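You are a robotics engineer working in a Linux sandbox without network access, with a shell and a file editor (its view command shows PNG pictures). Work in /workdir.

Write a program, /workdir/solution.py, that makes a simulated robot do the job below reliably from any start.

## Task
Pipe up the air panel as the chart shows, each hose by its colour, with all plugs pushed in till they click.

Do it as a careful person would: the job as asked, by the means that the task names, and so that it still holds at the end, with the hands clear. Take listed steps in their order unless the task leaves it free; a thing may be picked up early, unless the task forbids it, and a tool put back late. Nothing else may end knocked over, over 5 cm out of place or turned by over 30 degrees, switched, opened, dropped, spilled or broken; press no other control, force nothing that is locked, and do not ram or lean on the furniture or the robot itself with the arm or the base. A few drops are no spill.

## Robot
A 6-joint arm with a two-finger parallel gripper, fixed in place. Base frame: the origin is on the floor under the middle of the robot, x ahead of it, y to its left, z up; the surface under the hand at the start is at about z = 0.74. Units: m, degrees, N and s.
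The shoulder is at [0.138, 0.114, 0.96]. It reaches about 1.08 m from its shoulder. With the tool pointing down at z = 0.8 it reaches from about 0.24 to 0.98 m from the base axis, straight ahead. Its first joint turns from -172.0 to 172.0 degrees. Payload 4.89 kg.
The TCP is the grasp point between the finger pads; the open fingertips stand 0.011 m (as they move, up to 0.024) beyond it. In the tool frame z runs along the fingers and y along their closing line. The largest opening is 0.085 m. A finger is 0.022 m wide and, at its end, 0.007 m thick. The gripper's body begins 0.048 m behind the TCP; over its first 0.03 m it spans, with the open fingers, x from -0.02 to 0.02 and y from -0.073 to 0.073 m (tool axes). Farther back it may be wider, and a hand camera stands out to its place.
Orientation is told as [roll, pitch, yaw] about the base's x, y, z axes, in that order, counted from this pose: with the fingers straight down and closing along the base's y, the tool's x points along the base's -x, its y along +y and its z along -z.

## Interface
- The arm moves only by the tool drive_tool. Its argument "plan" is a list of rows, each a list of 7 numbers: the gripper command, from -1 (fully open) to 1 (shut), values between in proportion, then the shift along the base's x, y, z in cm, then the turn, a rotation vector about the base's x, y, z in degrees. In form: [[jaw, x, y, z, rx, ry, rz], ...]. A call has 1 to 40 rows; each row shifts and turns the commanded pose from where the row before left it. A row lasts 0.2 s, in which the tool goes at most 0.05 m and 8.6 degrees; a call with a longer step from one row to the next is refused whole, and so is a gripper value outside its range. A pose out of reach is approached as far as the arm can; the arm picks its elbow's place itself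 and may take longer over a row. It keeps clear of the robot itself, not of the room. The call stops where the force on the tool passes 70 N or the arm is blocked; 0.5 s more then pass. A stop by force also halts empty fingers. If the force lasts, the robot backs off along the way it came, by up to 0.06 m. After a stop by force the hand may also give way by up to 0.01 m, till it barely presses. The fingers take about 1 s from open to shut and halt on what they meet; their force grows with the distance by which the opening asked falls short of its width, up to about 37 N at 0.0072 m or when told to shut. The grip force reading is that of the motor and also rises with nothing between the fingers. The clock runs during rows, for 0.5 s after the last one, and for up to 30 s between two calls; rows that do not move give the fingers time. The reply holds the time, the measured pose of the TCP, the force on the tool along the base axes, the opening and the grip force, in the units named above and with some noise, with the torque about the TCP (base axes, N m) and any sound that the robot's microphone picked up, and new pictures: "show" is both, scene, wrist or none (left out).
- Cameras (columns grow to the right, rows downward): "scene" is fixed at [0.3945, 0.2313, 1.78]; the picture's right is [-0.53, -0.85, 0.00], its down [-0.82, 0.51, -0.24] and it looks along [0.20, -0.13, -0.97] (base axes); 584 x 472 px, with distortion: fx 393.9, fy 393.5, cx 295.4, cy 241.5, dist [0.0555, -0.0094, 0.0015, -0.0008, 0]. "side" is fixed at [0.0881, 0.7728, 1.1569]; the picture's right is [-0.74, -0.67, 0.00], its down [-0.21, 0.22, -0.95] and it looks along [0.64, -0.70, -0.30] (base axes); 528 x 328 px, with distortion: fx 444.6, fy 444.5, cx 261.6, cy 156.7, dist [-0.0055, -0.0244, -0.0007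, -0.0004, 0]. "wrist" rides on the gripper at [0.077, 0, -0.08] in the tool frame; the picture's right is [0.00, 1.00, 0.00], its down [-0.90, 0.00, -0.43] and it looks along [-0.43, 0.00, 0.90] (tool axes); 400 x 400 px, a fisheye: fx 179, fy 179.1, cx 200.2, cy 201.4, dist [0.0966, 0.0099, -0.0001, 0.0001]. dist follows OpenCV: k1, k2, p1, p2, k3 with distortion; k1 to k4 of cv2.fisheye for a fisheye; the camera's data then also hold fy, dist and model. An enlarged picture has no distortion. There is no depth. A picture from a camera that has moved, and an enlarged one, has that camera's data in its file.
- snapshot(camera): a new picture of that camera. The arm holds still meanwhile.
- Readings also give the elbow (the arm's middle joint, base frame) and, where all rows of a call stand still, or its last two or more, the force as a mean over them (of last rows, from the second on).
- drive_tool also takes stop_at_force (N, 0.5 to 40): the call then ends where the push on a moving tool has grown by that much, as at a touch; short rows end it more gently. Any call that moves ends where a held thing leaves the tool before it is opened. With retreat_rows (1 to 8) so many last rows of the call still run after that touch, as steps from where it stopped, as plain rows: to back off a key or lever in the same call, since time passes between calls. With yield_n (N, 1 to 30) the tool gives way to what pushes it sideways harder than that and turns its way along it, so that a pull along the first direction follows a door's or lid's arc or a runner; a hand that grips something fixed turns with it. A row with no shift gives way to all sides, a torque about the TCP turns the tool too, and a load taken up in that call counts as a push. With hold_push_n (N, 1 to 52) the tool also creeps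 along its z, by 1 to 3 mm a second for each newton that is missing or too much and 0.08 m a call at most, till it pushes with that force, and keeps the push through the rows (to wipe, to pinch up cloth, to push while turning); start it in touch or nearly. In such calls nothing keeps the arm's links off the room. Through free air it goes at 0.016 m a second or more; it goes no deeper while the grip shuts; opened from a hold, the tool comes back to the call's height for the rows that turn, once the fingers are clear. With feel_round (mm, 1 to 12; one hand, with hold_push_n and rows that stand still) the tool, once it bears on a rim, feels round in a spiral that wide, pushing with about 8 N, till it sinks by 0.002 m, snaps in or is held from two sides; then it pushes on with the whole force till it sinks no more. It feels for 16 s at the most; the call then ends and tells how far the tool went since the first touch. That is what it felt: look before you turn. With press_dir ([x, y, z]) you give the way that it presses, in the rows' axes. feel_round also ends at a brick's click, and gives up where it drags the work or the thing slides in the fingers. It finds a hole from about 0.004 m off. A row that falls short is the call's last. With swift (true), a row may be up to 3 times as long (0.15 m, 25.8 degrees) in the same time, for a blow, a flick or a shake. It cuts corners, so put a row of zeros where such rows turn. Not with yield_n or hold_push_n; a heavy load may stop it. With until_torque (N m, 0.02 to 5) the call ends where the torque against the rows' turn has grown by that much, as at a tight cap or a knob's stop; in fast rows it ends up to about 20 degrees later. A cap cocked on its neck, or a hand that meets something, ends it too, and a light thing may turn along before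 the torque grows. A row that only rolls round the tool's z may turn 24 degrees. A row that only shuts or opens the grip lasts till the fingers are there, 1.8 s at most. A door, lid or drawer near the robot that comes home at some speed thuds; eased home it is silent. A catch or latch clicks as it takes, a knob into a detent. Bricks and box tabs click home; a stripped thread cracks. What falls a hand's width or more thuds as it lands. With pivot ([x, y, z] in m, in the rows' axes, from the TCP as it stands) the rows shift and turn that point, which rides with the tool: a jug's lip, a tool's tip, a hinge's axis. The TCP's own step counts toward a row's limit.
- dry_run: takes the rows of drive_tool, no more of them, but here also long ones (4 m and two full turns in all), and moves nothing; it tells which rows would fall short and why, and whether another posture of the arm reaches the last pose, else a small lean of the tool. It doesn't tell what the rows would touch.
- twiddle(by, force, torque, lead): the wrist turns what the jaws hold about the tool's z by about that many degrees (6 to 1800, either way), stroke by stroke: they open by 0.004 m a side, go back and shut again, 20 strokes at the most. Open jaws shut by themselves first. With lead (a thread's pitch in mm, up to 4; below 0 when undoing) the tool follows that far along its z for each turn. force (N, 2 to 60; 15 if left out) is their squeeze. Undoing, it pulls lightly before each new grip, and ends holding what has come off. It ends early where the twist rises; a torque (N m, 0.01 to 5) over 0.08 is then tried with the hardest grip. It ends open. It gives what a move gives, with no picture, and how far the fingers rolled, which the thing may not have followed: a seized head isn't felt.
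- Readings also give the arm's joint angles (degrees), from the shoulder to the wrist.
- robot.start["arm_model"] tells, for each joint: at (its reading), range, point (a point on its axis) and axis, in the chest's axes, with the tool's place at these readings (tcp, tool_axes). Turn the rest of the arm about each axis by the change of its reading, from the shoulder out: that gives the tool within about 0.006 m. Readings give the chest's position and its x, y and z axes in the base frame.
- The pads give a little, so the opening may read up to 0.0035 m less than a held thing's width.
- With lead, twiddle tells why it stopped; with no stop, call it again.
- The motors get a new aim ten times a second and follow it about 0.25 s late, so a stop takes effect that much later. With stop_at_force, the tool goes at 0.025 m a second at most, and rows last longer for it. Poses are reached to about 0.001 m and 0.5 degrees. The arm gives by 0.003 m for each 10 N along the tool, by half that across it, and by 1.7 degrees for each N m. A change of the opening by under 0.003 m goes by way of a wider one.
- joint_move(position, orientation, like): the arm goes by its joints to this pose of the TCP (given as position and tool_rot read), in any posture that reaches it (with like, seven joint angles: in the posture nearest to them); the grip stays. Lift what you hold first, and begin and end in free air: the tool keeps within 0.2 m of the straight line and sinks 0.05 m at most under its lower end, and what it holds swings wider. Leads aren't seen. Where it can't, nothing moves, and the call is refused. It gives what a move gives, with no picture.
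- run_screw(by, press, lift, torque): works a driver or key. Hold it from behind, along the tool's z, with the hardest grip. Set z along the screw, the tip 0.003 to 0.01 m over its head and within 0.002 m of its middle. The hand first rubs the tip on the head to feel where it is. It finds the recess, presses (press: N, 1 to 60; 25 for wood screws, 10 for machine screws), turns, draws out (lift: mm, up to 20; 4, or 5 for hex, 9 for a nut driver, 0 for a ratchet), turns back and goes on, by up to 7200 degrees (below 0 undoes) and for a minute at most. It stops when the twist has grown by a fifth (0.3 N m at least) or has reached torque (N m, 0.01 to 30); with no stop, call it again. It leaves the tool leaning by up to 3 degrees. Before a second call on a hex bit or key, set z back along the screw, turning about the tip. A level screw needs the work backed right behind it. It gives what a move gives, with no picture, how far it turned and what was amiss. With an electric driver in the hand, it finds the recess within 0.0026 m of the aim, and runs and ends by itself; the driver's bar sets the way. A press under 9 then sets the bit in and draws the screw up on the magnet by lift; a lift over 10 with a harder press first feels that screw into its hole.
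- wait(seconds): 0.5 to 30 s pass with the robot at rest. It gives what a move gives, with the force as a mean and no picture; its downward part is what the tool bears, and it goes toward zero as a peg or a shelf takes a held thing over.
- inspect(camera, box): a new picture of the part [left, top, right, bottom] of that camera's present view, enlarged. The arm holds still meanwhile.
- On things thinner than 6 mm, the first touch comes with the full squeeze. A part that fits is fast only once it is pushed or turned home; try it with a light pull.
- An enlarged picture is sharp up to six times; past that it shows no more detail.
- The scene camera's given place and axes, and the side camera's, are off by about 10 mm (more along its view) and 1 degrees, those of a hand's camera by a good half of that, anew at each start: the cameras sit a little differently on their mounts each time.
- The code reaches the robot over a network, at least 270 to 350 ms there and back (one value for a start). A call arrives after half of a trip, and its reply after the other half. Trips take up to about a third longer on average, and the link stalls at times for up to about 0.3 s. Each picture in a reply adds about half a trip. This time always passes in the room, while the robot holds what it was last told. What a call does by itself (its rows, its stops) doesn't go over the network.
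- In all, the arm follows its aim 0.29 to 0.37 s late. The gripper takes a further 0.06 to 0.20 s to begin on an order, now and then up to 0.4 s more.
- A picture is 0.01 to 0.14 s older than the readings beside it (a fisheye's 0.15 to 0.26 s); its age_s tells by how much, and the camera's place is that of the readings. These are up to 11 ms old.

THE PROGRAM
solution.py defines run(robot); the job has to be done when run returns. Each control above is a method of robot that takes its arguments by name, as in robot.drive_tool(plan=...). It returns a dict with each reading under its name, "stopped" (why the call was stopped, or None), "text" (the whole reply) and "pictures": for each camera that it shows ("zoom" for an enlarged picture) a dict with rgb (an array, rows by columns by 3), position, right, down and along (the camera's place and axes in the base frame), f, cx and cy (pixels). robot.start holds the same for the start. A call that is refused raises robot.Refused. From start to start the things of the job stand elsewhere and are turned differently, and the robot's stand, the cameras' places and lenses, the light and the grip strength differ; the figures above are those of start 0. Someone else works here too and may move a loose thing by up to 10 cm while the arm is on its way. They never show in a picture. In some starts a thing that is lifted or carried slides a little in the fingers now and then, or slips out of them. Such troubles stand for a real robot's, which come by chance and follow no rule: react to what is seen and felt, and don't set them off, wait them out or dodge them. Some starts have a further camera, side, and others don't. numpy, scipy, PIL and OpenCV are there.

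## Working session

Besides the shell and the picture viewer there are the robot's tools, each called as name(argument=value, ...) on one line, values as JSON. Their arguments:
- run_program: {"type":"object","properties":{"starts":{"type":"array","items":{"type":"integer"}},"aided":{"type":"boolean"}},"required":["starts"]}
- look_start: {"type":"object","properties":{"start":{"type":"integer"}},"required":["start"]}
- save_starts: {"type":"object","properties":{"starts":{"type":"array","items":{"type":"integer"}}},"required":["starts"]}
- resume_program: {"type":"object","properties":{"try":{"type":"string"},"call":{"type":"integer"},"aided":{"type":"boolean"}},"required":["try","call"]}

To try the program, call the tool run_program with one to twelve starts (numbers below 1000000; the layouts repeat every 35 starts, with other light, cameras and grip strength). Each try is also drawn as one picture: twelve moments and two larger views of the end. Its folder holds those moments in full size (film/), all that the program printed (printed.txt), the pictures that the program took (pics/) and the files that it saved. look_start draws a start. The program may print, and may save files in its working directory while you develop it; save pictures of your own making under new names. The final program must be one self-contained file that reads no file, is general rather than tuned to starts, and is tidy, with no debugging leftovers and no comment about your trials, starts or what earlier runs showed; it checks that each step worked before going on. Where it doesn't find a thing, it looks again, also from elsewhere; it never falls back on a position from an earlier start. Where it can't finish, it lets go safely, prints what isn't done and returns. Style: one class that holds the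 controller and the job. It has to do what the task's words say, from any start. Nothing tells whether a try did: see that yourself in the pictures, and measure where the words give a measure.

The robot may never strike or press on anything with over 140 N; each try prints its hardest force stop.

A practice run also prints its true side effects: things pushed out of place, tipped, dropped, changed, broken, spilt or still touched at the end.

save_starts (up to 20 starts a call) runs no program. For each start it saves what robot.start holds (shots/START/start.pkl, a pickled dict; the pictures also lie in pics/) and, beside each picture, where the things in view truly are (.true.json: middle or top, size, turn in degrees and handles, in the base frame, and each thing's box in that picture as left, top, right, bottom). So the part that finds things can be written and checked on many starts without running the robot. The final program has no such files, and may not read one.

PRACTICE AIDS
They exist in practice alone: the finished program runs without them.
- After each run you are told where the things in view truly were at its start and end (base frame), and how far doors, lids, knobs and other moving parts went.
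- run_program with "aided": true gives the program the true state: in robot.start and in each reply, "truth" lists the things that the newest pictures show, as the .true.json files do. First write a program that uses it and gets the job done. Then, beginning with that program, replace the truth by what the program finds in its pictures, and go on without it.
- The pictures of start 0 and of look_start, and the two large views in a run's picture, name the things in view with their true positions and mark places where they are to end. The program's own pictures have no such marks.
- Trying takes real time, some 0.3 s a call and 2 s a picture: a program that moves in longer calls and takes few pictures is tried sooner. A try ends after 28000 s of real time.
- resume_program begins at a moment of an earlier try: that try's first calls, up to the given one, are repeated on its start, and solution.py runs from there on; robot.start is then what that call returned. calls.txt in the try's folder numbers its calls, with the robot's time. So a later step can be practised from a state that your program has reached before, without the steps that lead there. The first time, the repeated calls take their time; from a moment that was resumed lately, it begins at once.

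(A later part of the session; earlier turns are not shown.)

View /tmp/m.png

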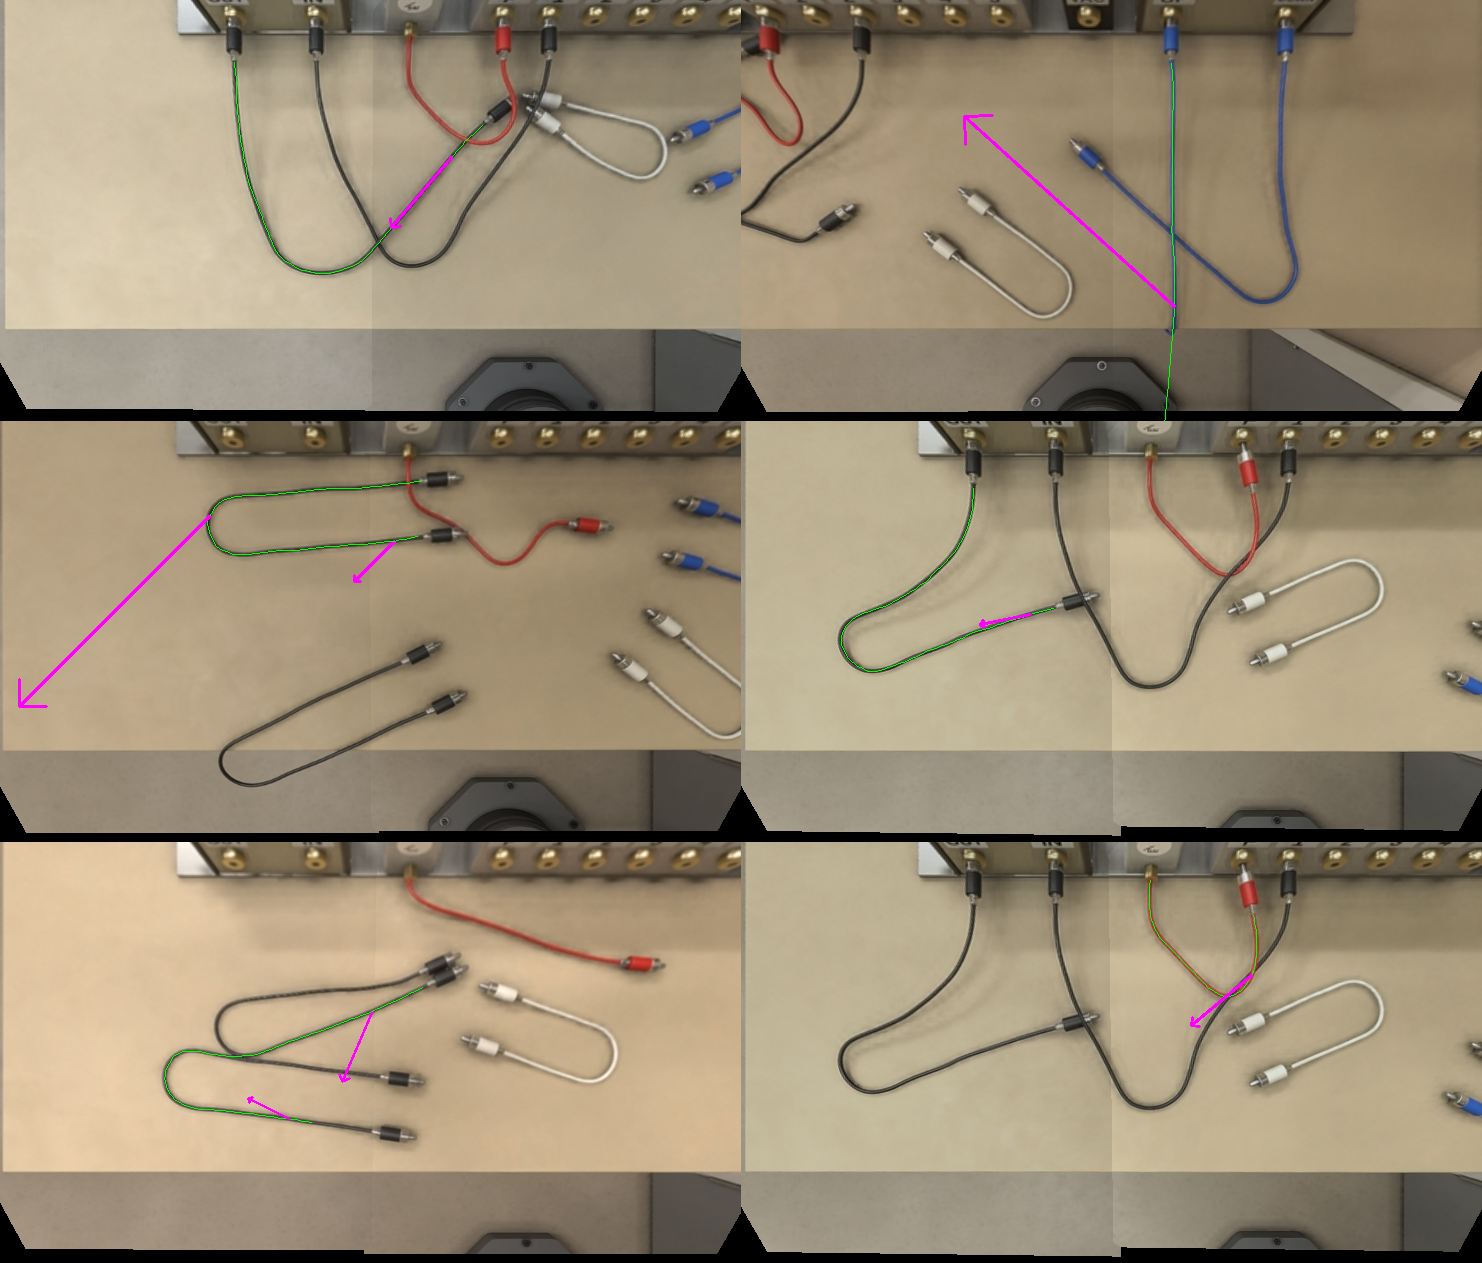

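```bash
cd /workdir/dev; wc -l main.py; sed -n 1,420p main.py
```

```text
793 main.py
"""Pipes up the air panel: finds the sockets, traces the hoses and plugs them in."""
from collections import namedtuple

import cv2
import numpy as np
from scipy import ndimage
from scipy.optimize import least_squares, linear_sum_assignment
from scipy.spatial.transform import Rotation

# The panel frame has its origin on the table under the mouth of port P, x into
# the sockets, y along the row of sockets and z up. Lengths are in metres.
PORTS = {"STOP OUT": 0.245, "STOP IN": 0.170, "P": 0.0, "1": -0.042, "2": -0.084,
         "3": -0.126, "4": -0.168, "5": -0.210, "VAC": -0.290, "LIFT UP": -0.365,
         "LIFT DOWN": -0.470}
PORT_HEIGHT = 0.040
AIR_OUTLET = np.array([-0.003, 0.082, 0.02])
TABLE_EDGE = -0.29
TABLE_HEIGHT = 0.74

# The chart: each hose from left to right. The red one comes fixed to the AIR unit.
CHART = {"red": [("AIR", "P")],
         "black": [("STOP OUT", "2"), ("STOP IN", "1")],
         "blue": [("3", "LIFT DOWN"), ("5", "LIFT UP")],
         "white": [("4", "VAC")]}
HOSE_LENGTH = {"red": 0.25, "black": 0.458, "blue": 0.458, "white": 0.26}
# The long spans are closed last, so that they do not come to lie over loose plugs.
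ORDER = ["STOP OUT", "STOP IN", "P", "1", "2", "LIFT DOWN", "LIFT UP", "VAC", "5", "4", "3"]
HALVES = [(("black", "red"), 0.12), (("blue", "white"), -0.31)]

# A plug, measured from the middle of its sleeve.
PLUG_RADIUS, COLLAR, NOSE, TAIL = 0.007, 0.0185, 0.028, 0.019

FINGERS_DOWN = np.diag([-1.0, 1.0, -1.0])
CAMERA_IN_TOOL = np.array([0.077, 0.0, -0.08])
FINGERTIP = 0.0244
FULL_OPENING, READY_OPENING = 0.085, 0.024
CARRY_HEIGHT = 0.068
X, Y, Z = np.eye(3)
CELL = 0.001
HOSE_STEP = 0.004

Plug = namedtuple("Plug", "colour centre heading score")
Way = namedtuple("Way", "cost points headings")
Grip = namedtuple("Grip", "shift depth pitch roll")
Step = namedtuple("Step", "rank plug port way anchor")
HOSE_GRIP = Grip(0, -0.0002, 0, 0)


class PanelPiper:
    """The controller of the arm and the job it does."""

    def __init__(self, robot):
        self.robot = robot
        self.reply = robot.start
        self.origin = np.zeros(3)
        self.heading = 0.0
        self.camera_error = np.zeros(6)
        self.jaw = -1.0
        self.aim, self.angles = np.zeros(3), np.zeros(3)
        self.adopt_pose()
        self.lens = robot.start["pictures"]["wrist"]
        self.lens_axes = self.camera_axes(self.lens) @ self.rotation(self.angles)
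        self.reading_bias = (self.aim + self.rotation(self.angles) @ CAMERA_IN_TOOL
                             - self.lens["position"])
        self.seated = {"AIR"}
        self.pairings = {}
        self.mishaps = []
        self.leans = {}

    # ---------------------------------------------------------------- frames

    @staticmethod
    def rotation(angles):
        """The tool's axes, as columns, for [pitch, roll, yaw] in degrees, turned in that order."""
        return Rotation.from_euler("yxz", angles, degrees=True).as_matrix() @ FINGERS_DOWN

    @staticmethod
    def spin(degrees):
        return Rotation.from_euler("z", degrees, degrees=True).as_matrix()

    def to_base(self, points):
        return np.asarray(points) @ self.spin(self.heading).T + self.origin

    def to_panel(self, points):
        return (np.asarray(points) - self.origin) @ self.spin(self.heading)

    @staticmethod
    def mouth(port):
        return np.array([0.0, PORTS[port], PORT_HEIGHT])

    # ---------------------------------------------------------------- motion

    def tcp(self):
        """The measured place of the TCP in the panel frame."""
        return self.to_panel(self.reply["position"] - self.reading_bias)

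    def measured_angles(self):
        angles = Rotation.from_euler("xyz", self.reply["tool_rot"], degrees=True).as_euler("yxz", degrees=True)
        return angles - 360 * np.round((angles - self.angles) / 360)

    def adopt_pose(self):
        """Takes the measured pose as the commanded one."""
        self.aim, self.angles = np.array(self.reply["position"], float), self.measured_angles()

    def rows(self, poses, step=0.04, turn=8.0):
        """Rows that lead from the commanded pose through these (place, angles)."""
        rows, aim, angles = [], self.aim, self.angles
        for place, lean in poses:
            goal = self.to_base(place) + self.reading_bias
            goal_angles = np.asarray(lean, float) + self.heading * Z
            swing = goal_angles - angles
            count = int(max(np.linalg.norm(goal - aim) / step, np.abs(swing).sum() / turn)) + 1
            for k in range(count):
                before, after = (self.rotation(angles + swing * j / count) for j in (k, k + 1))
                twist = Rotation.from_matrix(after @ before.T).as_rotvec(degrees=True)
                rows.append([self.jaw, *((goal - aim) * 100 / count).tolist(), *twist.tolist()])
            aim, angles = goal, goal_angles
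        return rows, aim, angles

    def reaches(self, *poses):
        return "short" not in self.robot.dry_run(plan=self.rows(poses, 0.3, 40.0)[0])["text"]

    def move(self, *poses, step=0.04, **options):
        """Goes through the poses and comes to rest; False if the arm stopped or fell short."""
        rows, self.aim, self.angles = self.rows(poses, step)
        rows += [[self.jaw, 0, 0, 0, 0, 0, 0]] * 2
        for first in range(0, len(rows), 40):
            self.reply = self.robot.drive_tool(plan=rows[first:first + 40], **options)
            if self.reply["stopped"]:
                self.adopt_pose()
                return False
        off = np.linalg.norm(self.reply["position"] - self.aim)
        if off > 0.0018 + 0.0005 * np.linalg.norm(self.reply["force"]):
            self.adopt_pose()
            return off < 0.012
        return True

    def withdrawn(self, pose, distance):
        """The pose that lies this far back along the fingers."""
        return pose[0] - distance * self.rotation(pose[1])[:, 2], pose[1]

    def present_pose(self):
        return self.to_panel(self.aim - self.reading_bias), self.angles - self.heading * Z

    def set_opening(self, width):
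        self.jaw = 1.0 - 2.0 * width / FULL_OPENING
        self.reply = self.robot.drive_tool(plan=[[self.jaw, 0, 0, 0, 0, 0, 0]])

    # --------------------------------------------------------------- cameras

    @staticmethod
    def camera_axes(picture):
        return np.array([picture["right"], picture["down"], picture["along"]], float)

    def corrected(self, picture, error):
        """A picture of the hand camera with the error of its mount taken out."""
        axes = self.camera_axes(picture)
        right, down, along = Rotation.from_rotvec(error[3:]).as_matrix().T @ axes
        return dict(picture, position=picture["position"] + error[:3] @ axes,
                    right=right, down=down, along=along)

    def project(self, picture, points):
        """Pixels at which a picture shows points of the panel frame."""
        seen = (self.to_base(points) - picture["position"]) @ self.camera_axes(picture).T
        depth = np.maximum(seen[..., 2:], 1e-6)
        flat = seen[..., :2] / depth
        radius = np.linalg.norm(flat, axis=-1, keepdims=True) + 1e-12
        if picture.get("model") == "fisheye":
            angle = np.arctan(radius)
            flat = flat / radius * angle * np.polyval([*picture["dist"][::-1], 1.0], angle ** 2)
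        elif picture.get("model") == "radial":
            flat = flat * np.polyval([picture["dist"][1], picture["dist"][0], 1.0],
                                     np.minimum(radius, 1.5) ** 2)
        return flat * [picture["f"], picture.get("fy", picture["f"])] + [picture["cx"], picture["cy"]]

    def rectify(self, pictures, grid):
        """The colours that the pictures show at a grid of points; NaN where unseen."""
        image = np.full(grid.shape, np.nan, np.float32)
        best = np.zeros(grid.shape[:2])
        for picture in pictures:
            pixels = self.project(picture, grid).astype(np.float32)
            size = np.array(picture["rgb"].shape[1::-1]) - 1
            inside = np.minimum(pixels, size - pixels).min(axis=-1)
            colours = cv2.remap(picture["rgb"], pixels[..., 0], pixels[..., 1], cv2.INTER_LINEAR)
            better = inside > best
            image[better], best[better] = colours[better], inside[better]
        return image

    @staticmethod
    def grid(centre, down, across, half_down, half_across, cell):
        """Points of a rectangle, as rows by columns by 3."""
        rows, columns = (np.arange(-round(half / cell), round(half / cell) + 1) * cell
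                         for half in (half_down, half_across))
        return centre + rows[:, None, None] * down + columns[None, :, None] * across

    def zoom(self, points):
        """An enlarged picture of the hand camera that covers these points, as it is given."""
        tool = self.rotation(self.measured_angles())
        right, down, along = self.lens_axes @ tool.T
        place = self.reply["position"] - self.reading_bias + tool @ CAMERA_IN_TOOL
        view = dict(self.lens, position=place, right=right, down=down, along=along)
        pixels = self.project(self.corrected(view, self.camera_error), points).reshape(-1, 2)
        size = np.array(self.lens["rgb"].shape[1::-1])
        low = np.clip(pixels.min(axis=0), 0, size - 30)
        high = np.clip(pixels.max(axis=0), low + 30, size)
        box = [int(value) for value in (*low, *high)]
        return self.robot.inspect(camera="wrist", box=box)["pictures"]["zoom"]

    def look(self, points):
        return self.corrected(self.zoom(points), self.camera_error)

    def place_camera(self, place, angles):
        """Brings the hand camera to a place, or as near to it as the arm reaches with ease."""
        place = place - self.rotation(angles) @ CAMERA_IN_TOOL
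        inward = self.to_panel(np.array([0, 0, TABLE_HEIGHT + place[2]])) - place
        for share in (0, 0.03, 0.06, 0.1, 0.15):
            pose = (place + share * inward, angles)
            if self.reaches((pose[0] - 0.02 * inward, angles)):
                break
        return self.move(pose)

    # ------------------------------------------------------------- the panel

    def match_sockets(self, pictures, centre, reach, turns, cell):
        """Sets the panel frame to where the row of brass sockets shows best.

        Returns how many of the sockets show there.
        """
        grid = self.grid(np.array([*centre[:2], PORT_HEIGHT]), X, Y, *reach, cell)
        image = self.rectify(pictures, grid)
        red, green, blue = np.moveaxis(np.nan_to_num(image) + 8, -1, 0)
        warmth = np.log(np.minimum(red, green) / blue)
        warmth = np.maximum(warmth, np.median(warmth[red > 8]))
        brass = (ndimage.gaussian_filter(warmth, 0.004 / cell)
                 - ndimage.gaussian_filter(warmth, 0.012 / cell))
        brass = np.tanh(brass / 0.08).astype(np.float32)
        along = np.array(list(PORTS.values()))
        best = (-np.inf,)
        for turn in turns:
            offsets = np.outer(along, self.spin(turn)[:2, 1]) / cell
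            shifted = [cv2.warpAffine(brass, np.array([[1, 0, -column], [0, 1, -row]]),
                                      brass.shape[::-1]) for row, column in offsets]
            total = sum(shifted)
            peak = np.unravel_index(np.argmax(total), total.shape)
            if total[peak] > best[0]:
                best = (total[peak], grid[peak], turn, sum(s[peak] > 0.25 for s in shifted))
        _, place, turn, count = best
        self.origin = self.to_base(place - PORT_HEIGHT * Z)
        self.heading += turn
        return count

    def find_bores(self, picture, reach):
        """Pixels of the bores that show near where they are expected, by port."""
        cell = 0.0004
        radius = np.linalg.norm(self.grid(np.zeros(3), Z, Y, 0.0068, 0.0068, cell), axis=-1)
        template = np.clip((radius - 0.0030) / 0.0008 + 0.5, 0, 1).astype(np.float32)
        disc = (radius < 0.0068).astype(np.float32)
        found = {}
        for port in PORTS:
            grid = self.grid(self.mouth(port), Z, Y, reach + 0.007, reach + 0.007, cell)
            image = self.rectify([picture], grid)
            if np.isnan(image[tuple(np.array(grid.shape[:2]) // 2)]).any():
                continue
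            shade = np.nan_to_num(image[..., 0] - 0.5 * image[..., 2])
            match = np.nan_to_num(cv2.matchTemplate(shade, template, cv2.TM_CCOEFF_NORMED, mask=disc),
                                  posinf=0)
            match[ndimage.maximum_filter(np.isnan(image[..., 0]), len(disc))
                  [len(disc) // 2:, len(disc) // 2:][:len(match), :len(match)]] = 0
            if match.max() < 0.8:
                continue
            weight = np.maximum(match - 0.85 * match.max(), 0)
            row, column = np.array(ndimage.center_of_mass(weight)) + len(disc) // 2
            found[port] = self.project(picture, grid[0, 0] + cell * (row * Z + column * Y))
        return found

    def adjust(self, sightings):
        """Fits the panel frame and the camera's mount to the bores seen; gives the miss in pixels."""
        def misses(values):
            self.camera_error, self.origin, self.heading = values[:6], values[6:9], np.degrees(values[9])
            errors = [self.project(self.corrected(picture, self.camera_error), self.mouth(port)) - pixel
                      for picture, bores in sightings for port, pixel in bores.items()]
            return np.r_[np.ravel(errors), values[:3] / 0.02, values[3:6] / 0.03]

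        guess = np.r_[self.camera_error, self.origin, np.radians(self.heading)]
        fit = least_squares(misses, guess, x_scale=1e-3, loss="soft_l1", f_scale=0.5)
        return float(np.percentile(np.abs(misses(fit.x)[:-6]), 90))

    def calibrate(self):
        """Measures the panel from near by, and with it the hand camera's own place."""
        pictures = []
        for middle in (0.17, -0.11, -0.38):
            target = np.array([0.0, middle, PORT_HEIGHT])
            self.place_camera(target + [-0.23, 0, 0.15], [-35, 0, 0])
            pictures.append(self.zoom([target - 0.14 * Y, target + 0.14 * Y]))
        views = [self.corrected(picture, self.camera_error) for picture in pictures]
        if self.match_sockets(views, -0.11 * Y, (0.08, 0.46), np.arange(-4, 4.1, 0.25), 0.001) < 9:
            return False
        sightings = [(picture, self.find_bores(view, 0.012)) for picture, view in zip(pictures, views)]
        if sum(len(bores) for _, bores in sightings) < 8:
            return False
        self.adjust(sightings)
        target = np.array([0.0, -0.105, PORT_HEIGHT])
        for offset, angles in (([-0.14, 0.0, 0.11], [0, 0, 0]),
                               ([-0.16, -0.06, 0.13], [-25, 0, 35]),
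                               ([-0.16, 0.07, 0.13], [-30, -30, -20]),
                               ([-0.16, 0.06, 0.13], [-25, 0, -55]),
                               ([-0.16, -0.07, 0.13], [-30, 30, 20])):
            self.place_camera(target + offset, angles)
            picture = self.zoom([target - 0.085 * Y, target + 0.085 * Y])
            sightings.append((picture, self.find_bores(self.corrected(picture, self.camera_error), 0.012)))
            miss = self.adjust(sightings)
        print("calib", [len(b) for _, b in sightings], round(miss, 2), np.round(self.camera_error * 1000, 1), np.round(self.origin, 4), round(self.heading, 2))  #DEV
        return miss < 1.0 and sum(bool(bores) for _, bores in sightings) >= 6

    def find_panel(self):
        """Looks for the panel with the fixed camera, then with the hand camera from several places."""
        for side in (None, 0.2, -0.1, 0.45):
            self.origin, self.heading = TABLE_HEIGHT * Z, 0.0
            self.camera_error = np.zeros(6)
            if side is None:
                picture = self.robot.start["pictures"]["scene"]
            else:
                self.place_camera(np.array([0.45, side, 0.38]), [-20, 0, 0])
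                picture = self.robot.snapshot(camera="wrist")["pictures"]["wrist"]
            count = self.match_sockets([picture], 0.7 * X, (0.5, 0.9), np.arange(-45, 45.1, 0.75), 0.003)
            if count >= 8 and self.calibrate():
                return True
        return False

    # ------------------------------------------------------- plugs and hoses

    @staticmethod
    def ramp(values, low, high):
        return np.clip((values - low) / (high - low), 0, 1)

    def against_table(self, picture):
        """The picture as logarithms of its colours over those of the table around."""
        rgb = picture["rgb"]
        height = self.to_panel(picture["position"])[2]
        shrink = min(1.0, height / picture["f"] / 0.0022)
        small = cv2.resize(rgb, None, fx=shrink, fy=shrink, interpolation=cv2.INTER_AREA)
        padded = cv2.copyMakeBorder(small, 15, 15, 15, 15, cv2.BORDER_REFLECT)
        table = cv2.resize(cv2.medianBlur(padded, 31)[15:-15, 15:-15], rgb.shape[1::-1])
        return dict(picture, rgb=np.log((rgb + np.float32(10)) / (table + np.float32(10))))

    def colour_maps(self, pictures, centre, half_x, half_y):
        """How much each cell of a level rectangle looks like each hose colour, from 0 to 1."""
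        grid = self.grid(np.asarray(centre), X, Y, half_x, half_y, CELL)
        ratios = self.rectify([self.against_table(picture) for picture in pictures], grid)
        red, green, blue = np.moveaxis(np.nan_to_num(ratios), -1, 0)
        maps = {"red": self.ramp(red - (green + blue) / 2, 0.15, 0.6),
                "blue": self.ramp(blue - red, 0.3, 0.75)}
        plain = (1 - np.maximum(maps["red"], maps["blue"])) ** 2
        maps["white"] = plain * self.ramp(green, -0.05, 0.1) * self.ramp(blue - red, 0.04, 0.11)
        maps["black"] = plain * self.ramp(-(red + green + blue) / 3, 0.3, 0.8)
        return dict(maps, things=np.max(list(maps.values()), axis=0), corner=grid[0, 0, :2], level=centre[2],
                    eye=self.to_panel(pictures[0]["position"]))

    @staticmethod
    def sample(maps, layer, points):
        """Values of a layer of the maps at level points."""
        cells = np.moveaxis((points - maps["corner"]) / CELL, -1, 0)
        return ndimage.map_coordinates(layer, cells, order=1)

    @staticmethod
    def direction(heading):
        return np.stack([np.cos(np.radians(heading)), np.sin(np.radians(heading))], axis=-1)

    def patch(self, maps, layer, centres, headings, along, across):
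        """Values of a layer on a rectangle that rides with a plug; its ranges are in millimetres."""
        ahead, aside = (0.001 * part.ravel() for part in np.meshgrid(
            np.arange(along[0], along[1] + 1, 2), np.arange(across[0], across[1] + 1, 2)))
        nose, left = (self.direction(np.asarray(headings) + turn)[..., None, :] for turn in (0, 90))
        return self.sample(maps, layer, centres[..., None, :] + ahead[:, None] * nose
                           + aside[:, None] * left)

    def fit_plug(self, maps, colour, centre, headings, reach, cell=CELL):
        """The plug that fits best near a place: a sleeve, metal at both ends, a hose behind."""
        centres = self.grid(centre[:2], X[:2], Y[:2], reach, reach, cell).reshape(-1, 1, 2)

        def mean(along, across, layer=maps[colour]):
            return self.patch(maps, layer, centres, headings, along, across).mean(axis=-1)

        sleeve = np.array([mean(along, across) for along in ((-8, -4), (-2, 2), (4, 8))
                           for across in ((-5, -3), (3, 5))])
        around = (mean((-8, 8), (-11, -9)) + mean((-8, 8), (9, 11))
                  + mean((-15, -13), (-5, 5)) + mean((13, 15), (-5, 5)))
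        shape = (sleeve.mean(axis=0) + sleeve.min(axis=0)) / 2 - around / 4
        wide = ndimage.maximum_filter(maps[colour], 5)
        score = shape + 0.15 * (mean((-28, -22), (0, 0), wide) + mean((-42, -30), (0, 0), wide))
        place, turn = np.unravel_index(np.argmax(score), score.shape)
        return Plug(colour, np.r_[centres[place, 0], maps["level"]], float(headings[turn]),
                    float(shape[place, turn]))

    def find_plugs(self, maps, colour, count):
        """Up to so many plugs of a colour that lie on the table, the clearest first."""
        plugs, rest = [], maps[colour].copy()
        places = self.grid(np.zeros(2), X[:2], Y[:2], *np.array(rest.shape) // 2 * CELL, CELL)
        places += maps["corner"] - places[0, 0]
        rest[(places[..., 0] > -0.004) | (places[..., 0] < TABLE_EDGE - 0.01)] = 0
        for port in self.seated & set(PORTS):
            middle = self.flatten(maps, self.mouth(port) - COLLAR * X)
            rest[np.linalg.norm(places - middle, axis=-1) < 0.016] = 0
        for _ in range(12):
            blobs = ndimage.gaussian_filter(rest, 0.004 / CELL)
            peak = np.unravel_index(blobs.argmax(), blobs.shape)
            if blobs[peak] < 0.5:
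                break
            rough = self.fit_plug(maps, colour, places[peak], np.arange(-180, 180, 12), 0.008, 0.002)
            plug = self.fit_plug(maps, colour, rough.centre, rough.heading + np.arange(-10, 11, 2), 0.002)
            along, across = np.moveaxis((places - plug.centre[:2]) @ self.spin(plug.heading)[:2, :2], -1, 0)
            rest[(abs(along) < 0.013) & (abs(across) < 0.008)] = 0
            rest[np.linalg.norm(places - places[peak], axis=-1) < 0.004] = 0
            if plug.score > 0.55 and all(np.linalg.norm(plug.centre - other.centre) > 0.011 for other in plugs):
                plugs.append(plug)
        return sorted(plugs, key=lambda plug: -plug.score)[:count]

    @staticmethod
    def flatten(maps, point):
        """Where a point shows in the maps."""
```

```bash
cd /workdir/dev; sed -n 420,1000p main.py
```

```text
        """Where a point shows in the maps."""
        ray = point - maps["eye"]
        return (maps["eye"] + ray * (maps["level"] - maps["eye"][2]) / ray[2])[:2]

    def trace(self, maps, colour, plugs, first):
        """Follows the hose from one of the plugs, by a beam search.

        Gives the cheapest way of the hose's length to each plug, and last the cheapest to
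        anywhere, as (cost, points, headings).
        """
        hidden = np.max([maps[other] for other in CHART if other != colour], axis=0)
        shown = ndimage.gaussian_filter(np.maximum(maps[colour], 0.5 * hidden), 0.001 / CELL)
        on_hose = 1 - (1 - shown / np.maximum(ndimage.maximum_filter(shown, 5), 0.6)) ** 2
        noses = np.array([plug.heading for plug in plugs])
        tails = np.array([self.flatten(maps, plug.centre - TAIL * self.spin(plug.heading) @ X)
                          for plug in plugs])
        bends = np.array([0, -5, 5, -11, 11, -20, 20, -32, 32])
        places, headings, total = tails[[first]], noses[[first]] + 180.0, np.zeros(1)
        steps, best = [], [(np.inf, 0, 0)] * (len(plugs) + 1)
        for travelled in np.arange(HOSE_STEP, 1.1 * HOSE_LENGTH[colour], HOSE_STEP):
            headings = (headings[:, None] + bends).ravel()
            places = np.repeat(places, len(bends), axis=0) + HOSE_STEP * self.direction(headings)
            fit = np.maximum(self.sample(maps, on_hose, places), 0.95 * (places[:, 0] < TABLE_EDGE))
            total = (total[:, None] + (bends / 25) ** 2).ravel() + 2 * (1 - fit)
            order = np.argsort(total)[:np.count_nonzero(total < total.min() + 14)]
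            cells = np.c_[places[order] // 0.002, headings[order] % 360 // 8] @ [1e5, 1e2, 1]
            keep = order[np.sort(np.unique(cells, return_index=True)[1])[:1500]]
            places, headings, total = places[keep], headings[keep], total[keep]
            steps.append((places, headings, keep // len(bends)))
            misfit = (np.linalg.norm(places[:, None] - tails, axis=-1) / 0.003
                      + 3 * (1 - np.cos(np.radians(headings[:, None] - noses))))
            costs = (total[:, None] + np.pad(misfit, ((0, 0), (0, 1)))
                     + ((travelled - HOSE_LENGTH[colour]) / 0.015) ** 2)
            best = [min(old, (new.min(), len(steps), new.argmin())) for old, new in zip(best, costs.T)]
        ways = []
        for cost, count, index in best:
            way = []
            for places, headings, parents in steps[count - 1::-1]:
                way.insert(0, (*places[index], headings[index]))
                index = parents[index]
            ways.append(Way(min(cost, 35.0), np.array(way)[:, :2], np.array(way)[:, 2]))
        return ways

    def find_ends(self, maps, colour):
        """The ends of the hoses of a colour, the port of each (or None) and the ways between them.

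        A plug that does not show is taken to be where its hose runs to.
        """
        ports = [port for hose in CHART[colour] for port in hose if port in self.seated]
        ends = [Plug(colour, AIR_OUTLET + TAIL * X if port == "AIR" else self.mouth(port) - COLLAR * X, 0.0, 1.0)
                for port in ports]
        count = 2 * len(CHART[colour])
        ends += self.find_plugs(maps, colour, count - len(ends))
        while True:
            ways = [self.trace(maps, colour, ends, first) for first in range(len(ends))]
            if len(ends) in (0, count):
                return ends, ports + [None] * (len(ends) - len(ports)), ways
            lonely = max(range(len(ends)), key=lambda end: min(
                [way.cost for other, way in enumerate(ways[end][:-1]) if other != end], default=0))
            way = ways[lonely][-1]
            centre = way.points[-1] + TAIL * self.direction(way.headings[-1])
            ends.append(Plug(colour, np.r_[centre, PLUG_RADIUS], way.headings[-1], 0.0))

    def pair_up(self, ends, ways):
        """The ways in which hoses may join these ends, as (cost, partner of each), the likeliest first.

        What earlier looks showed counts too, where the ends are known again.
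        """
        if len(ends) == 2:
            return [(0.0, (1, 0))]
        costs = np.array([[way.cost for way in row[:-1]] for row in ways])
        costs = np.minimum(costs, costs.T)
        places = np.array([end.centre for end in ends])
        if ends[0].colour in self.pairings:
            earlier_places, earlier_costs = self.pairings[ends[0].colour]
            gaps = np.linalg.norm(places[:, None] - earlier_places, axis=-1)
            now, then = linear_sum_assignment(np.minimum(gaps, 0.04))
            if np.count_nonzero(gaps[now, then] > 0.02) <= 1:
                costs = costs + earlier_costs[np.ix_(then, then)]
        self.pairings[ends[0].colour] = (places, costs)
        return sorted((costs[range(4), partners].sum() / 2, partners)
                      for partners in ((1, 0, 3, 2), (2, 3, 0, 1), (3, 2, 1, 0)))

    def note_move(self, plug, place):
        """Remembers where a plug was put, so that it is known again."""
        if plug.colour in self.pairings:
            places = self.pairings[plug.colour][0]
            places[np.linalg.norm(places - plug.centre, axis=1).argmin()] = place

    # -------------------------------------------------------------- gripping

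    @staticmethod
    def hand_outline():
        """Points on the outside of the hand at its ready opening, in the tool frame."""
        heights = np.arange(0, 0.151, 0.005)
        wide = np.interp(heights, [0, 0.038, 0.05, 0.065, 0.085], [0.019, 0.026, 0.037, 0.054, 0.066])
        thick = np.interp(heights, [0.045, 0.05], [0.011, 0.02])
        points = [(a * x, b * y, height) for x, y, height in zip(thick, wide, heights)
                  for a in (-1, 0, 1) for b in (-1, -0.5, 0.5, 1)]
        points += [(x, y, 0.11) for x in (-0.06, 0.065, 0.098) for y in (-0.025, 0, 0.025)]
        return np.array(points) * [1, 1, -1] + FINGERTIP * Z

    def hand_is_clear(self, pose):
        """Whether the hand keeps off the panel and the plugs that sit in it."""
        x, y, z = (pose[0] + self.hand_outline() @ self.rotation(pose[1]).T).T
        hit = (x > 0) & (z < 0.007) | (x > 0.006) & (z < 0.082) | (x > 0.012) & (z < 0.12)
        for port, along in PORTS.items():
            front = -0.042 if port in self.seated else -0.003
            hit |= (x > front) & (np.hypot(y - along, z - PORT_HEIGHT) < 0.012)
        return not hit.any()

    def holding_pose(self, centre, heading, grip):
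        """The pose of the TCP at which the fingers have a plug in this grip."""
        angles = np.array([grip.pitch, grip.roll, heading], float)
        return self.withdrawn((centre + grip.shift * self.spin(heading) @ X, angles),
                              FINGERTIP - grip.depth)

    def wrist_heading(self, place, heading):
        """A heading, counted so that the wrist can turn to it at this place."""
        place = self.to_base(place)
        middle = np.degrees(np.arctan2(place[1], place[0] - 0.06)) - self.heading
        return middle + np.clip((heading - middle + 180) % 360 - 180, -168, 168)

    def clutter(self, maps, centre, heading, along, across):
        """The share that things take of a strip on either side of an axis; ranges in millimetres."""
        return max(self.ramp(self.patch(maps, maps["things"], centre[:2], heading, along, side), 0.5, 0.9).mean()
                   for side in (across, (-across[1], -across[0])))

    def plan_grip(self, maps, plug, pitch):
        """A firm grip on a plug that lies on the table, with room for the hand; or None."""
        heading = self.wrist_heading(plug.centre, plug.heading)
        away = 1 if np.sin(np.radians(heading)) < 0 else -1
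        for shift in (-0.002, -0.005, 0.001):
            if not plug.score or self.clutter(maps, plug.centre, heading,
                                              1000 * shift + np.array([-12, 12]), (9, 19)) > 0.02:
                continue
            for roll in away * np.array([0, 5, 10, 15]):
                tilt, lean = np.radians([abs(pitch), abs(roll)])
                depth = ((PLUG_RADIUS - 0.001 - 0.014 * np.sin(lean)) / np.cos(lean)
                         - 0.011 * np.sin(tilt)) / np.cos(tilt)
                grip = Grip(shift, depth, pitch, roll)
                if depth > 0.002 and self.hand_is_clear(self.holding_pose(plug.centre, heading, grip)):
                    return grip
        return None

    def holds(self, low, high):
        return self.jaw > 0.99 and low < self.reply["opening"] < high

    def holds_plug(self):
        return self.holds(0.0105, 0.0165)

    def let_go(self):
        """Opens the fingers and takes them up out of the way."""
        self.set_opening(READY_OPENING)
        self.move(self.withdrawn(self.present_pose(), 0.07))

    def look_closely(self, place, heading):
        """Colour maps round a place on the table, seen from straight above."""
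        self.place_camera(np.r_[place[:2], 0.24], [0, 0, self.wrist_heading(place, heading)])
        picture = self.look([place + self.spin(heading) @ [ahead, aside, 0]
                             for ahead in (-0.07, 0.07) for aside in (-0.07, 0.07)])
        keep('hover', self, pictures=[picture], place=place, plug_heading=heading)  #DEV
        return self.colour_maps([picture], place, 0.08, 0.08)

    def come_down(self, pose):
        """Lowers the open fingers to a pose; True if they got there."""
        above = self.withdrawn(pose, 0.07)
        if not self.reaches(above, pose) or not self.move((above[0] + 0.04 * Z, above[1]), above):
            return False
        self.move(pose, step=0.005, stop_at_force=7)
        return np.linalg.norm(self.tcp() - pose[0]) < 0.002

    def plan_tug(self, maps, plug, way, anchor):
        """Where to grip the hose behind a plug, and where to pull that spot to; or None."""
        for index in range(6, len(way.points) - 12):
            spot, heading = np.r_[way.points[index], 0], way.headings[index] + 180
            if spot[0] < TABLE_EDGE + 0.02 or self.clutter(maps, spot, heading, (-14, 14), (7, 19)) > 0.01:
                continue
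            heading = min((self.wrist_heading(spot, heading + flip) for flip in (0, 180)), key=abs)
            if self.hand_is_clear(self.holding_pose(spot, heading, HOSE_GRIP)):
                break
        else:
            return None
        source = np.r_[max(plug.centre[0], TABLE_EDGE), plug.centre[1]]
        lead = np.linalg.norm(source - spot[:2]) + source[0] - plug.centre[0]
        goals = self.grid(spot[:2], X[:2], Y[:2], 0.25, 0.25, 0.01).reshape(-1, 2)
        toward = source - goals
        span = np.linalg.norm(toward, axis=1)
        landing = goals + lead * toward / np.maximum(span, 1e-6)[:, None]
        room = ndimage.distance_transform_edt(np.where(maps[plug.colour + " other"] > 0.5, 0, 1)) * CELL
        merit = (np.minimum(self.sample(maps, room, landing), 0.04) - 0.12 * np.linalg.norm(goals - spot[:2], axis=1)
                 - np.maximum(lead + 0.04 - span, 0)
                 - np.maximum(abs(landing[:, 0] + 0.16) - 0.07, 0)
                 - 3 * np.maximum(abs(goals[:, 0] + 0.16) - 0.09, 0))
        if anchor is not None:
            slack = (len(way.points) - index) * HOSE_STEP - 0.04
            merit -= 5 * np.maximum(np.linalg.norm(goals - anchor[:2] + TAIL * X[:2], axis=1) - slack, 0)
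        print("tug", index, spot.round(3), heading, "->", goals[merit.argmax()].round(3), "plug to", landing[merit.argmax()].round(3), merit.max())  #DEV
        return spot, heading, np.r_[goals[merit.argmax()], 0]

    def tug(self, maps, plug, way, anchor):
        """Pulls a plug out into the open by its hose."""
        own = np.zeros(maps["things"].shape, np.uint8)
        line = np.r_[[plug.centre[:2]], way.points[:len(way.points) // 2]]
        cv2.polylines(own, [np.round((line - maps["corner"]) / CELL)[:, ::-1].astype(np.int32)], False, 1, 8)
        maps[plug.colour + " other"] = maps["things"] * (1 - own)
        plan = self.plan_tug(maps, plug, way, anchor)
        if plan is None:
            return
        spot, heading, goal = plan
        close = self.look_closely(spot + PLUG_RADIUS * Z, heading)
        offsets = np.outer(np.arange(-0.012, 0.0121, 0.001), self.direction(heading + 90))
        shown = self.patch(close, close[plug.colour], spot[:2] + offsets, heading, (-8, 8), (-1, 1)).mean(axis=-1)
        if shown.max() < 0.5:
            return
        spot = spot + np.r_[offsets[shown.argmax()], 0]
        if self.come_down(self.holding_pose(spot, heading, HOSE_GRIP)):
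            self.set_opening(0)
        if self.holds(0.0003, 0.006):
            self.move(*(self.holding_pose(place + 0.018 * Z, heading, HOSE_GRIP) for place in (spot, goal)),
                      self.holding_pose(goal + 0.002 * Z, heading, HOSE_GRIP), step=0.005, stop_at_force=5)
        self.let_go()

    # ----------------------------------------------------------- plugging in

    def lean_for(self, port):
        """The least (pitch, roll) at which the arm reaches a port with room to spare."""
        side = 1 if self.to_base(self.mouth(port))[1] > 0 else -1
        for pitch, roll in ((0, 0), (0, 15), (0, 28), (-10, 28), (-18, 32)):
            grip = Grip(0, 0.004, pitch, side * roll)
            if self.reaches(self.holding_pose(self.mouth(port) + 0.005 * X + 0.04 * Z, 0, grip)):
                break
        return pitch, side * roll

    def peek(self, tag, grip, **data):  #DEV
        centre = self.tcp() + self.rotation(self.measured_angles() - self.heading * Z) @ [0, 0, FINGERTIP - grip.depth]  #DEV
        tool = self.rotation(self.measured_angles() - self.heading * Z)  #DEV
        picture = self.look([centre + tool @ [a, b, 0] for a in (-0.05, 0.03) for b in (-0.02, 0.02)])  #DEV
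        keep(tag, self, pictures=[picture], grip=tuple(grip), tcp=self.tcp(), tool=tool, truth=self.robot.truth, **data)  #DEV

    def plug_in(self, port, grip):
        """Pushes the plug in the hand into a port; True once it has clicked."""
        def pose(back, up=0.0):
            return self.holding_pose(self.mouth(port) - back * X + up * Z, 0, grip)

        for up in (0, 0.0035, -0.0035):
            self.move(pose(NOSE + 0.012, up), step=0.01)
            self.peek('hand', grip, port=port, up=up)  #DEV
            if not self.holds_plug():
                return False
            self.move(pose(COLLAR - 0.009, up), step=0.002, stop_at_force=17)
            if "snap" in str(self.reply.get("heard")):
                return True
        self.move(pose(0.06, 0.01), step=0.01)
        return False

    def connect(self, plug, port):
        """Takes a plug to a port; where it does not go in, puts it back. False if it gave no grip."""
        pitch, roll = self.leans[port]
        close = self.look_closely(plug.centre, plug.heading)
        seen = self.fit_plug(close, plug.colour, plug.centre, plug.heading + np.arange(-14, 15, 2), 0.009)
        print("hover", np.round(seen.centre - plug.centre, 4), seen.heading - plug.heading, round(seen.score, 2))  #DEV
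        grip = self.plan_grip(close, seen, pitch) if seen.score > 0.55 else None
        print("grip", grip)  #DEV
        if grip is None:
            return False
        heading = self.wrist_heading(seen.centre, seen.heading)
        if self.come_down(self.holding_pose(seen.centre, heading, grip)):
            self.set_opening(0)
        if not self.holds_plug():
            self.let_go()
            return False
        self.peek('grasp', grip, port=port)  #DEV
        place = seen.centre + 0.002 * Z
        if self.clutter(close, seen.centre, heading, (10, 36), (9, 15)) > 0.02:
            place = place - 0.035 * self.spin(heading) @ X
            print("retreat")  #DEV
            self.move(*(self.holding_pose(point, heading, grip) for point in (seen.centre + 0.002 * Z, place)),
                      step=0.005, stop_at_force=5)
        lifted = self.withdrawn(self.holding_pose(place, heading, grip), CARRY_HEIGHT - place[2])
        leaning = grip._replace(roll=roll)
        route = [self.holding_pose(self.mouth(port) - back * X + up * Z, 0, leaning)
                 for back, up in ((0.08, CARRY_HEIGHT - PORT_HEIGHT), (0.055, 0.008))]
        self.move(lifted, step=0.02)
        self.peek('lifted', grip, port=port)  #DEV
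        if self.move(*route, step=0.03) and self.plug_in(port, leaning):
            self.seated.add(port)
            self.note_move(plug, self.mouth(port) - COLLAR * X)
        elif self.holds_plug():
            print("put back")  #DEV
            self.move(route[0], lifted, step=0.03)
            self.move(self.holding_pose(place, heading, grip), step=0.005, stop_at_force=5)
        self.let_go()
        return True

    # --------------------------------------------------------------- the job

    def survey(self, middle):
        """Colour maps of one half of the table."""
        self.place_camera(np.array([-0.19, middle, 0.38]), [0, 0, 0])
        pictures = [self.look(self.grid(np.array([-0.14, middle + side, 0.0]), X, Y, 0.18, 0.18, 0.18))
                    for side in (-0.175, 0.175)]
        keep('survey', self, pictures=pictures, middle=middle)  #DEV
        return self.colour_maps(pictures, np.array([-0.17, middle, PLUG_RADIUS]), 0.21, 0.37)

    def steps_for(self, maps, colour):
        """What can be done next with the hoses of a colour."""
        mate = {a: b for hose in CHART[colour] for a, b in (hose, hose[::-1])}
        ends, ports, ways = self.find_ends(maps, colour)
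        print(colour, [(port or np.round(p.centre[:2], 3).tolist(), round(p.heading), round(p.score, 2)) for p, port in zip(ends, ports)])  #DEV
        if not ends:
            return []
        loose = [end for end, port in enumerate(ports) if not port]
        free = [port for port in mate if port not in ports]
        readings = []
        for cost, partners in self.pair_up(ends, ways):
            wanted = [mate.get(ports[partner]) for partner in partners]
            if all(want in ([None, port] if port else [None, *free]) for want, port in zip(wanted, ports)):
                readings.append((cost, partners, {(end, port) for end in loose for port in free
                                                  if port == wanted[end] or not wanted[end] and mate[port] in free}))
        print("ways", [(round(c, 1), w) for c, w, _ in readings])  #DEV
        least, partners, _ = readings[0]
        sure = set.intersection(*(moves for cost, _, moves in readings if cost < least + 8))
        steps = []
        for end in loose:
            plug, partner = ends[end], partners[end]
            way = ways[end][partner]
            if ways[partner][end].cost < way.cost:
                way = Way(0, ways[partner][end].points[::-1], ways[partner][end].headings[::-1] + 180)
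            anchor = ends[partner].centre if ports[partner] else None
            mishaps = sum(np.linalg.norm(plug.centre - place) < 0.015 for place in self.mishaps)
            urgency = 3 * mishaps - 200 * np.clip(TABLE_EDGE + 0.05 - plug.centre[0], 0, 0.04)
            goals = [port for other, port in sorted(sure) if other == end]
            for port in goals:
                bend = way.headings[-1] - way.headings[0] + plug.heading - ends[partner].heading
                loop = colour != "red" and (bend > 0) != (PORTS[port] > PORTS[mate[port]])
                if mishaps < 2 and self.plan_grip(maps, plug, self.leans[port][0]):
                    steps.append(Step(ORDER.index(port) + 2.5 * loop + urgency, plug, port, way, anchor))
            if not any(step.plug is plug for step in steps):
                rank = min((ORDER.index(port) for port in goals), default=20)
                steps.append(Step(rank + 1.5 + urgency, plug, None, way, anchor))
        return steps

    def work_on(self, colours, middle):
        """Does one step on a half of the panel; False if nothing is left to do there."""
        maps = self.survey(middle)
        colours = [colour for colour in colours
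                   if not {port for hose in CHART[colour] for port in hose} <= self.seated]
        steps = [step for colour in colours for step in self.steps_for(maps, colour)]
        if steps:
            step = min(steps, key=lambda step: step.rank)
            print("-->", step.plug, step.port)  #DEV
            if not step.port:
                self.tug(maps, step.plug, step.way, step.anchor)
                self.mishaps.append(step.plug.centre)
            elif not self.connect(step.plug, step.port):
                self.mishaps += [step.plug.centre] * 2
        return bool(colours)

    def pipe_up(self):
        self.set_opening(READY_OPENING)
        if not self.find_panel():
            print("Not done: the panel was not found.")
            return
        self.leans = {port: self.lean_for(port) for port in PORTS}
        self.finish()

    def finish(self):
        for colours, middle in HALVES:
            for _ in range(14):
                if not self.work_on(colours, middle):
                    break
        missing = [port for port in ORDER if port not in self.seated]
        print(f"Not done: {', '.join(missing)}." if missing else "All hoses are plugged in.")
```

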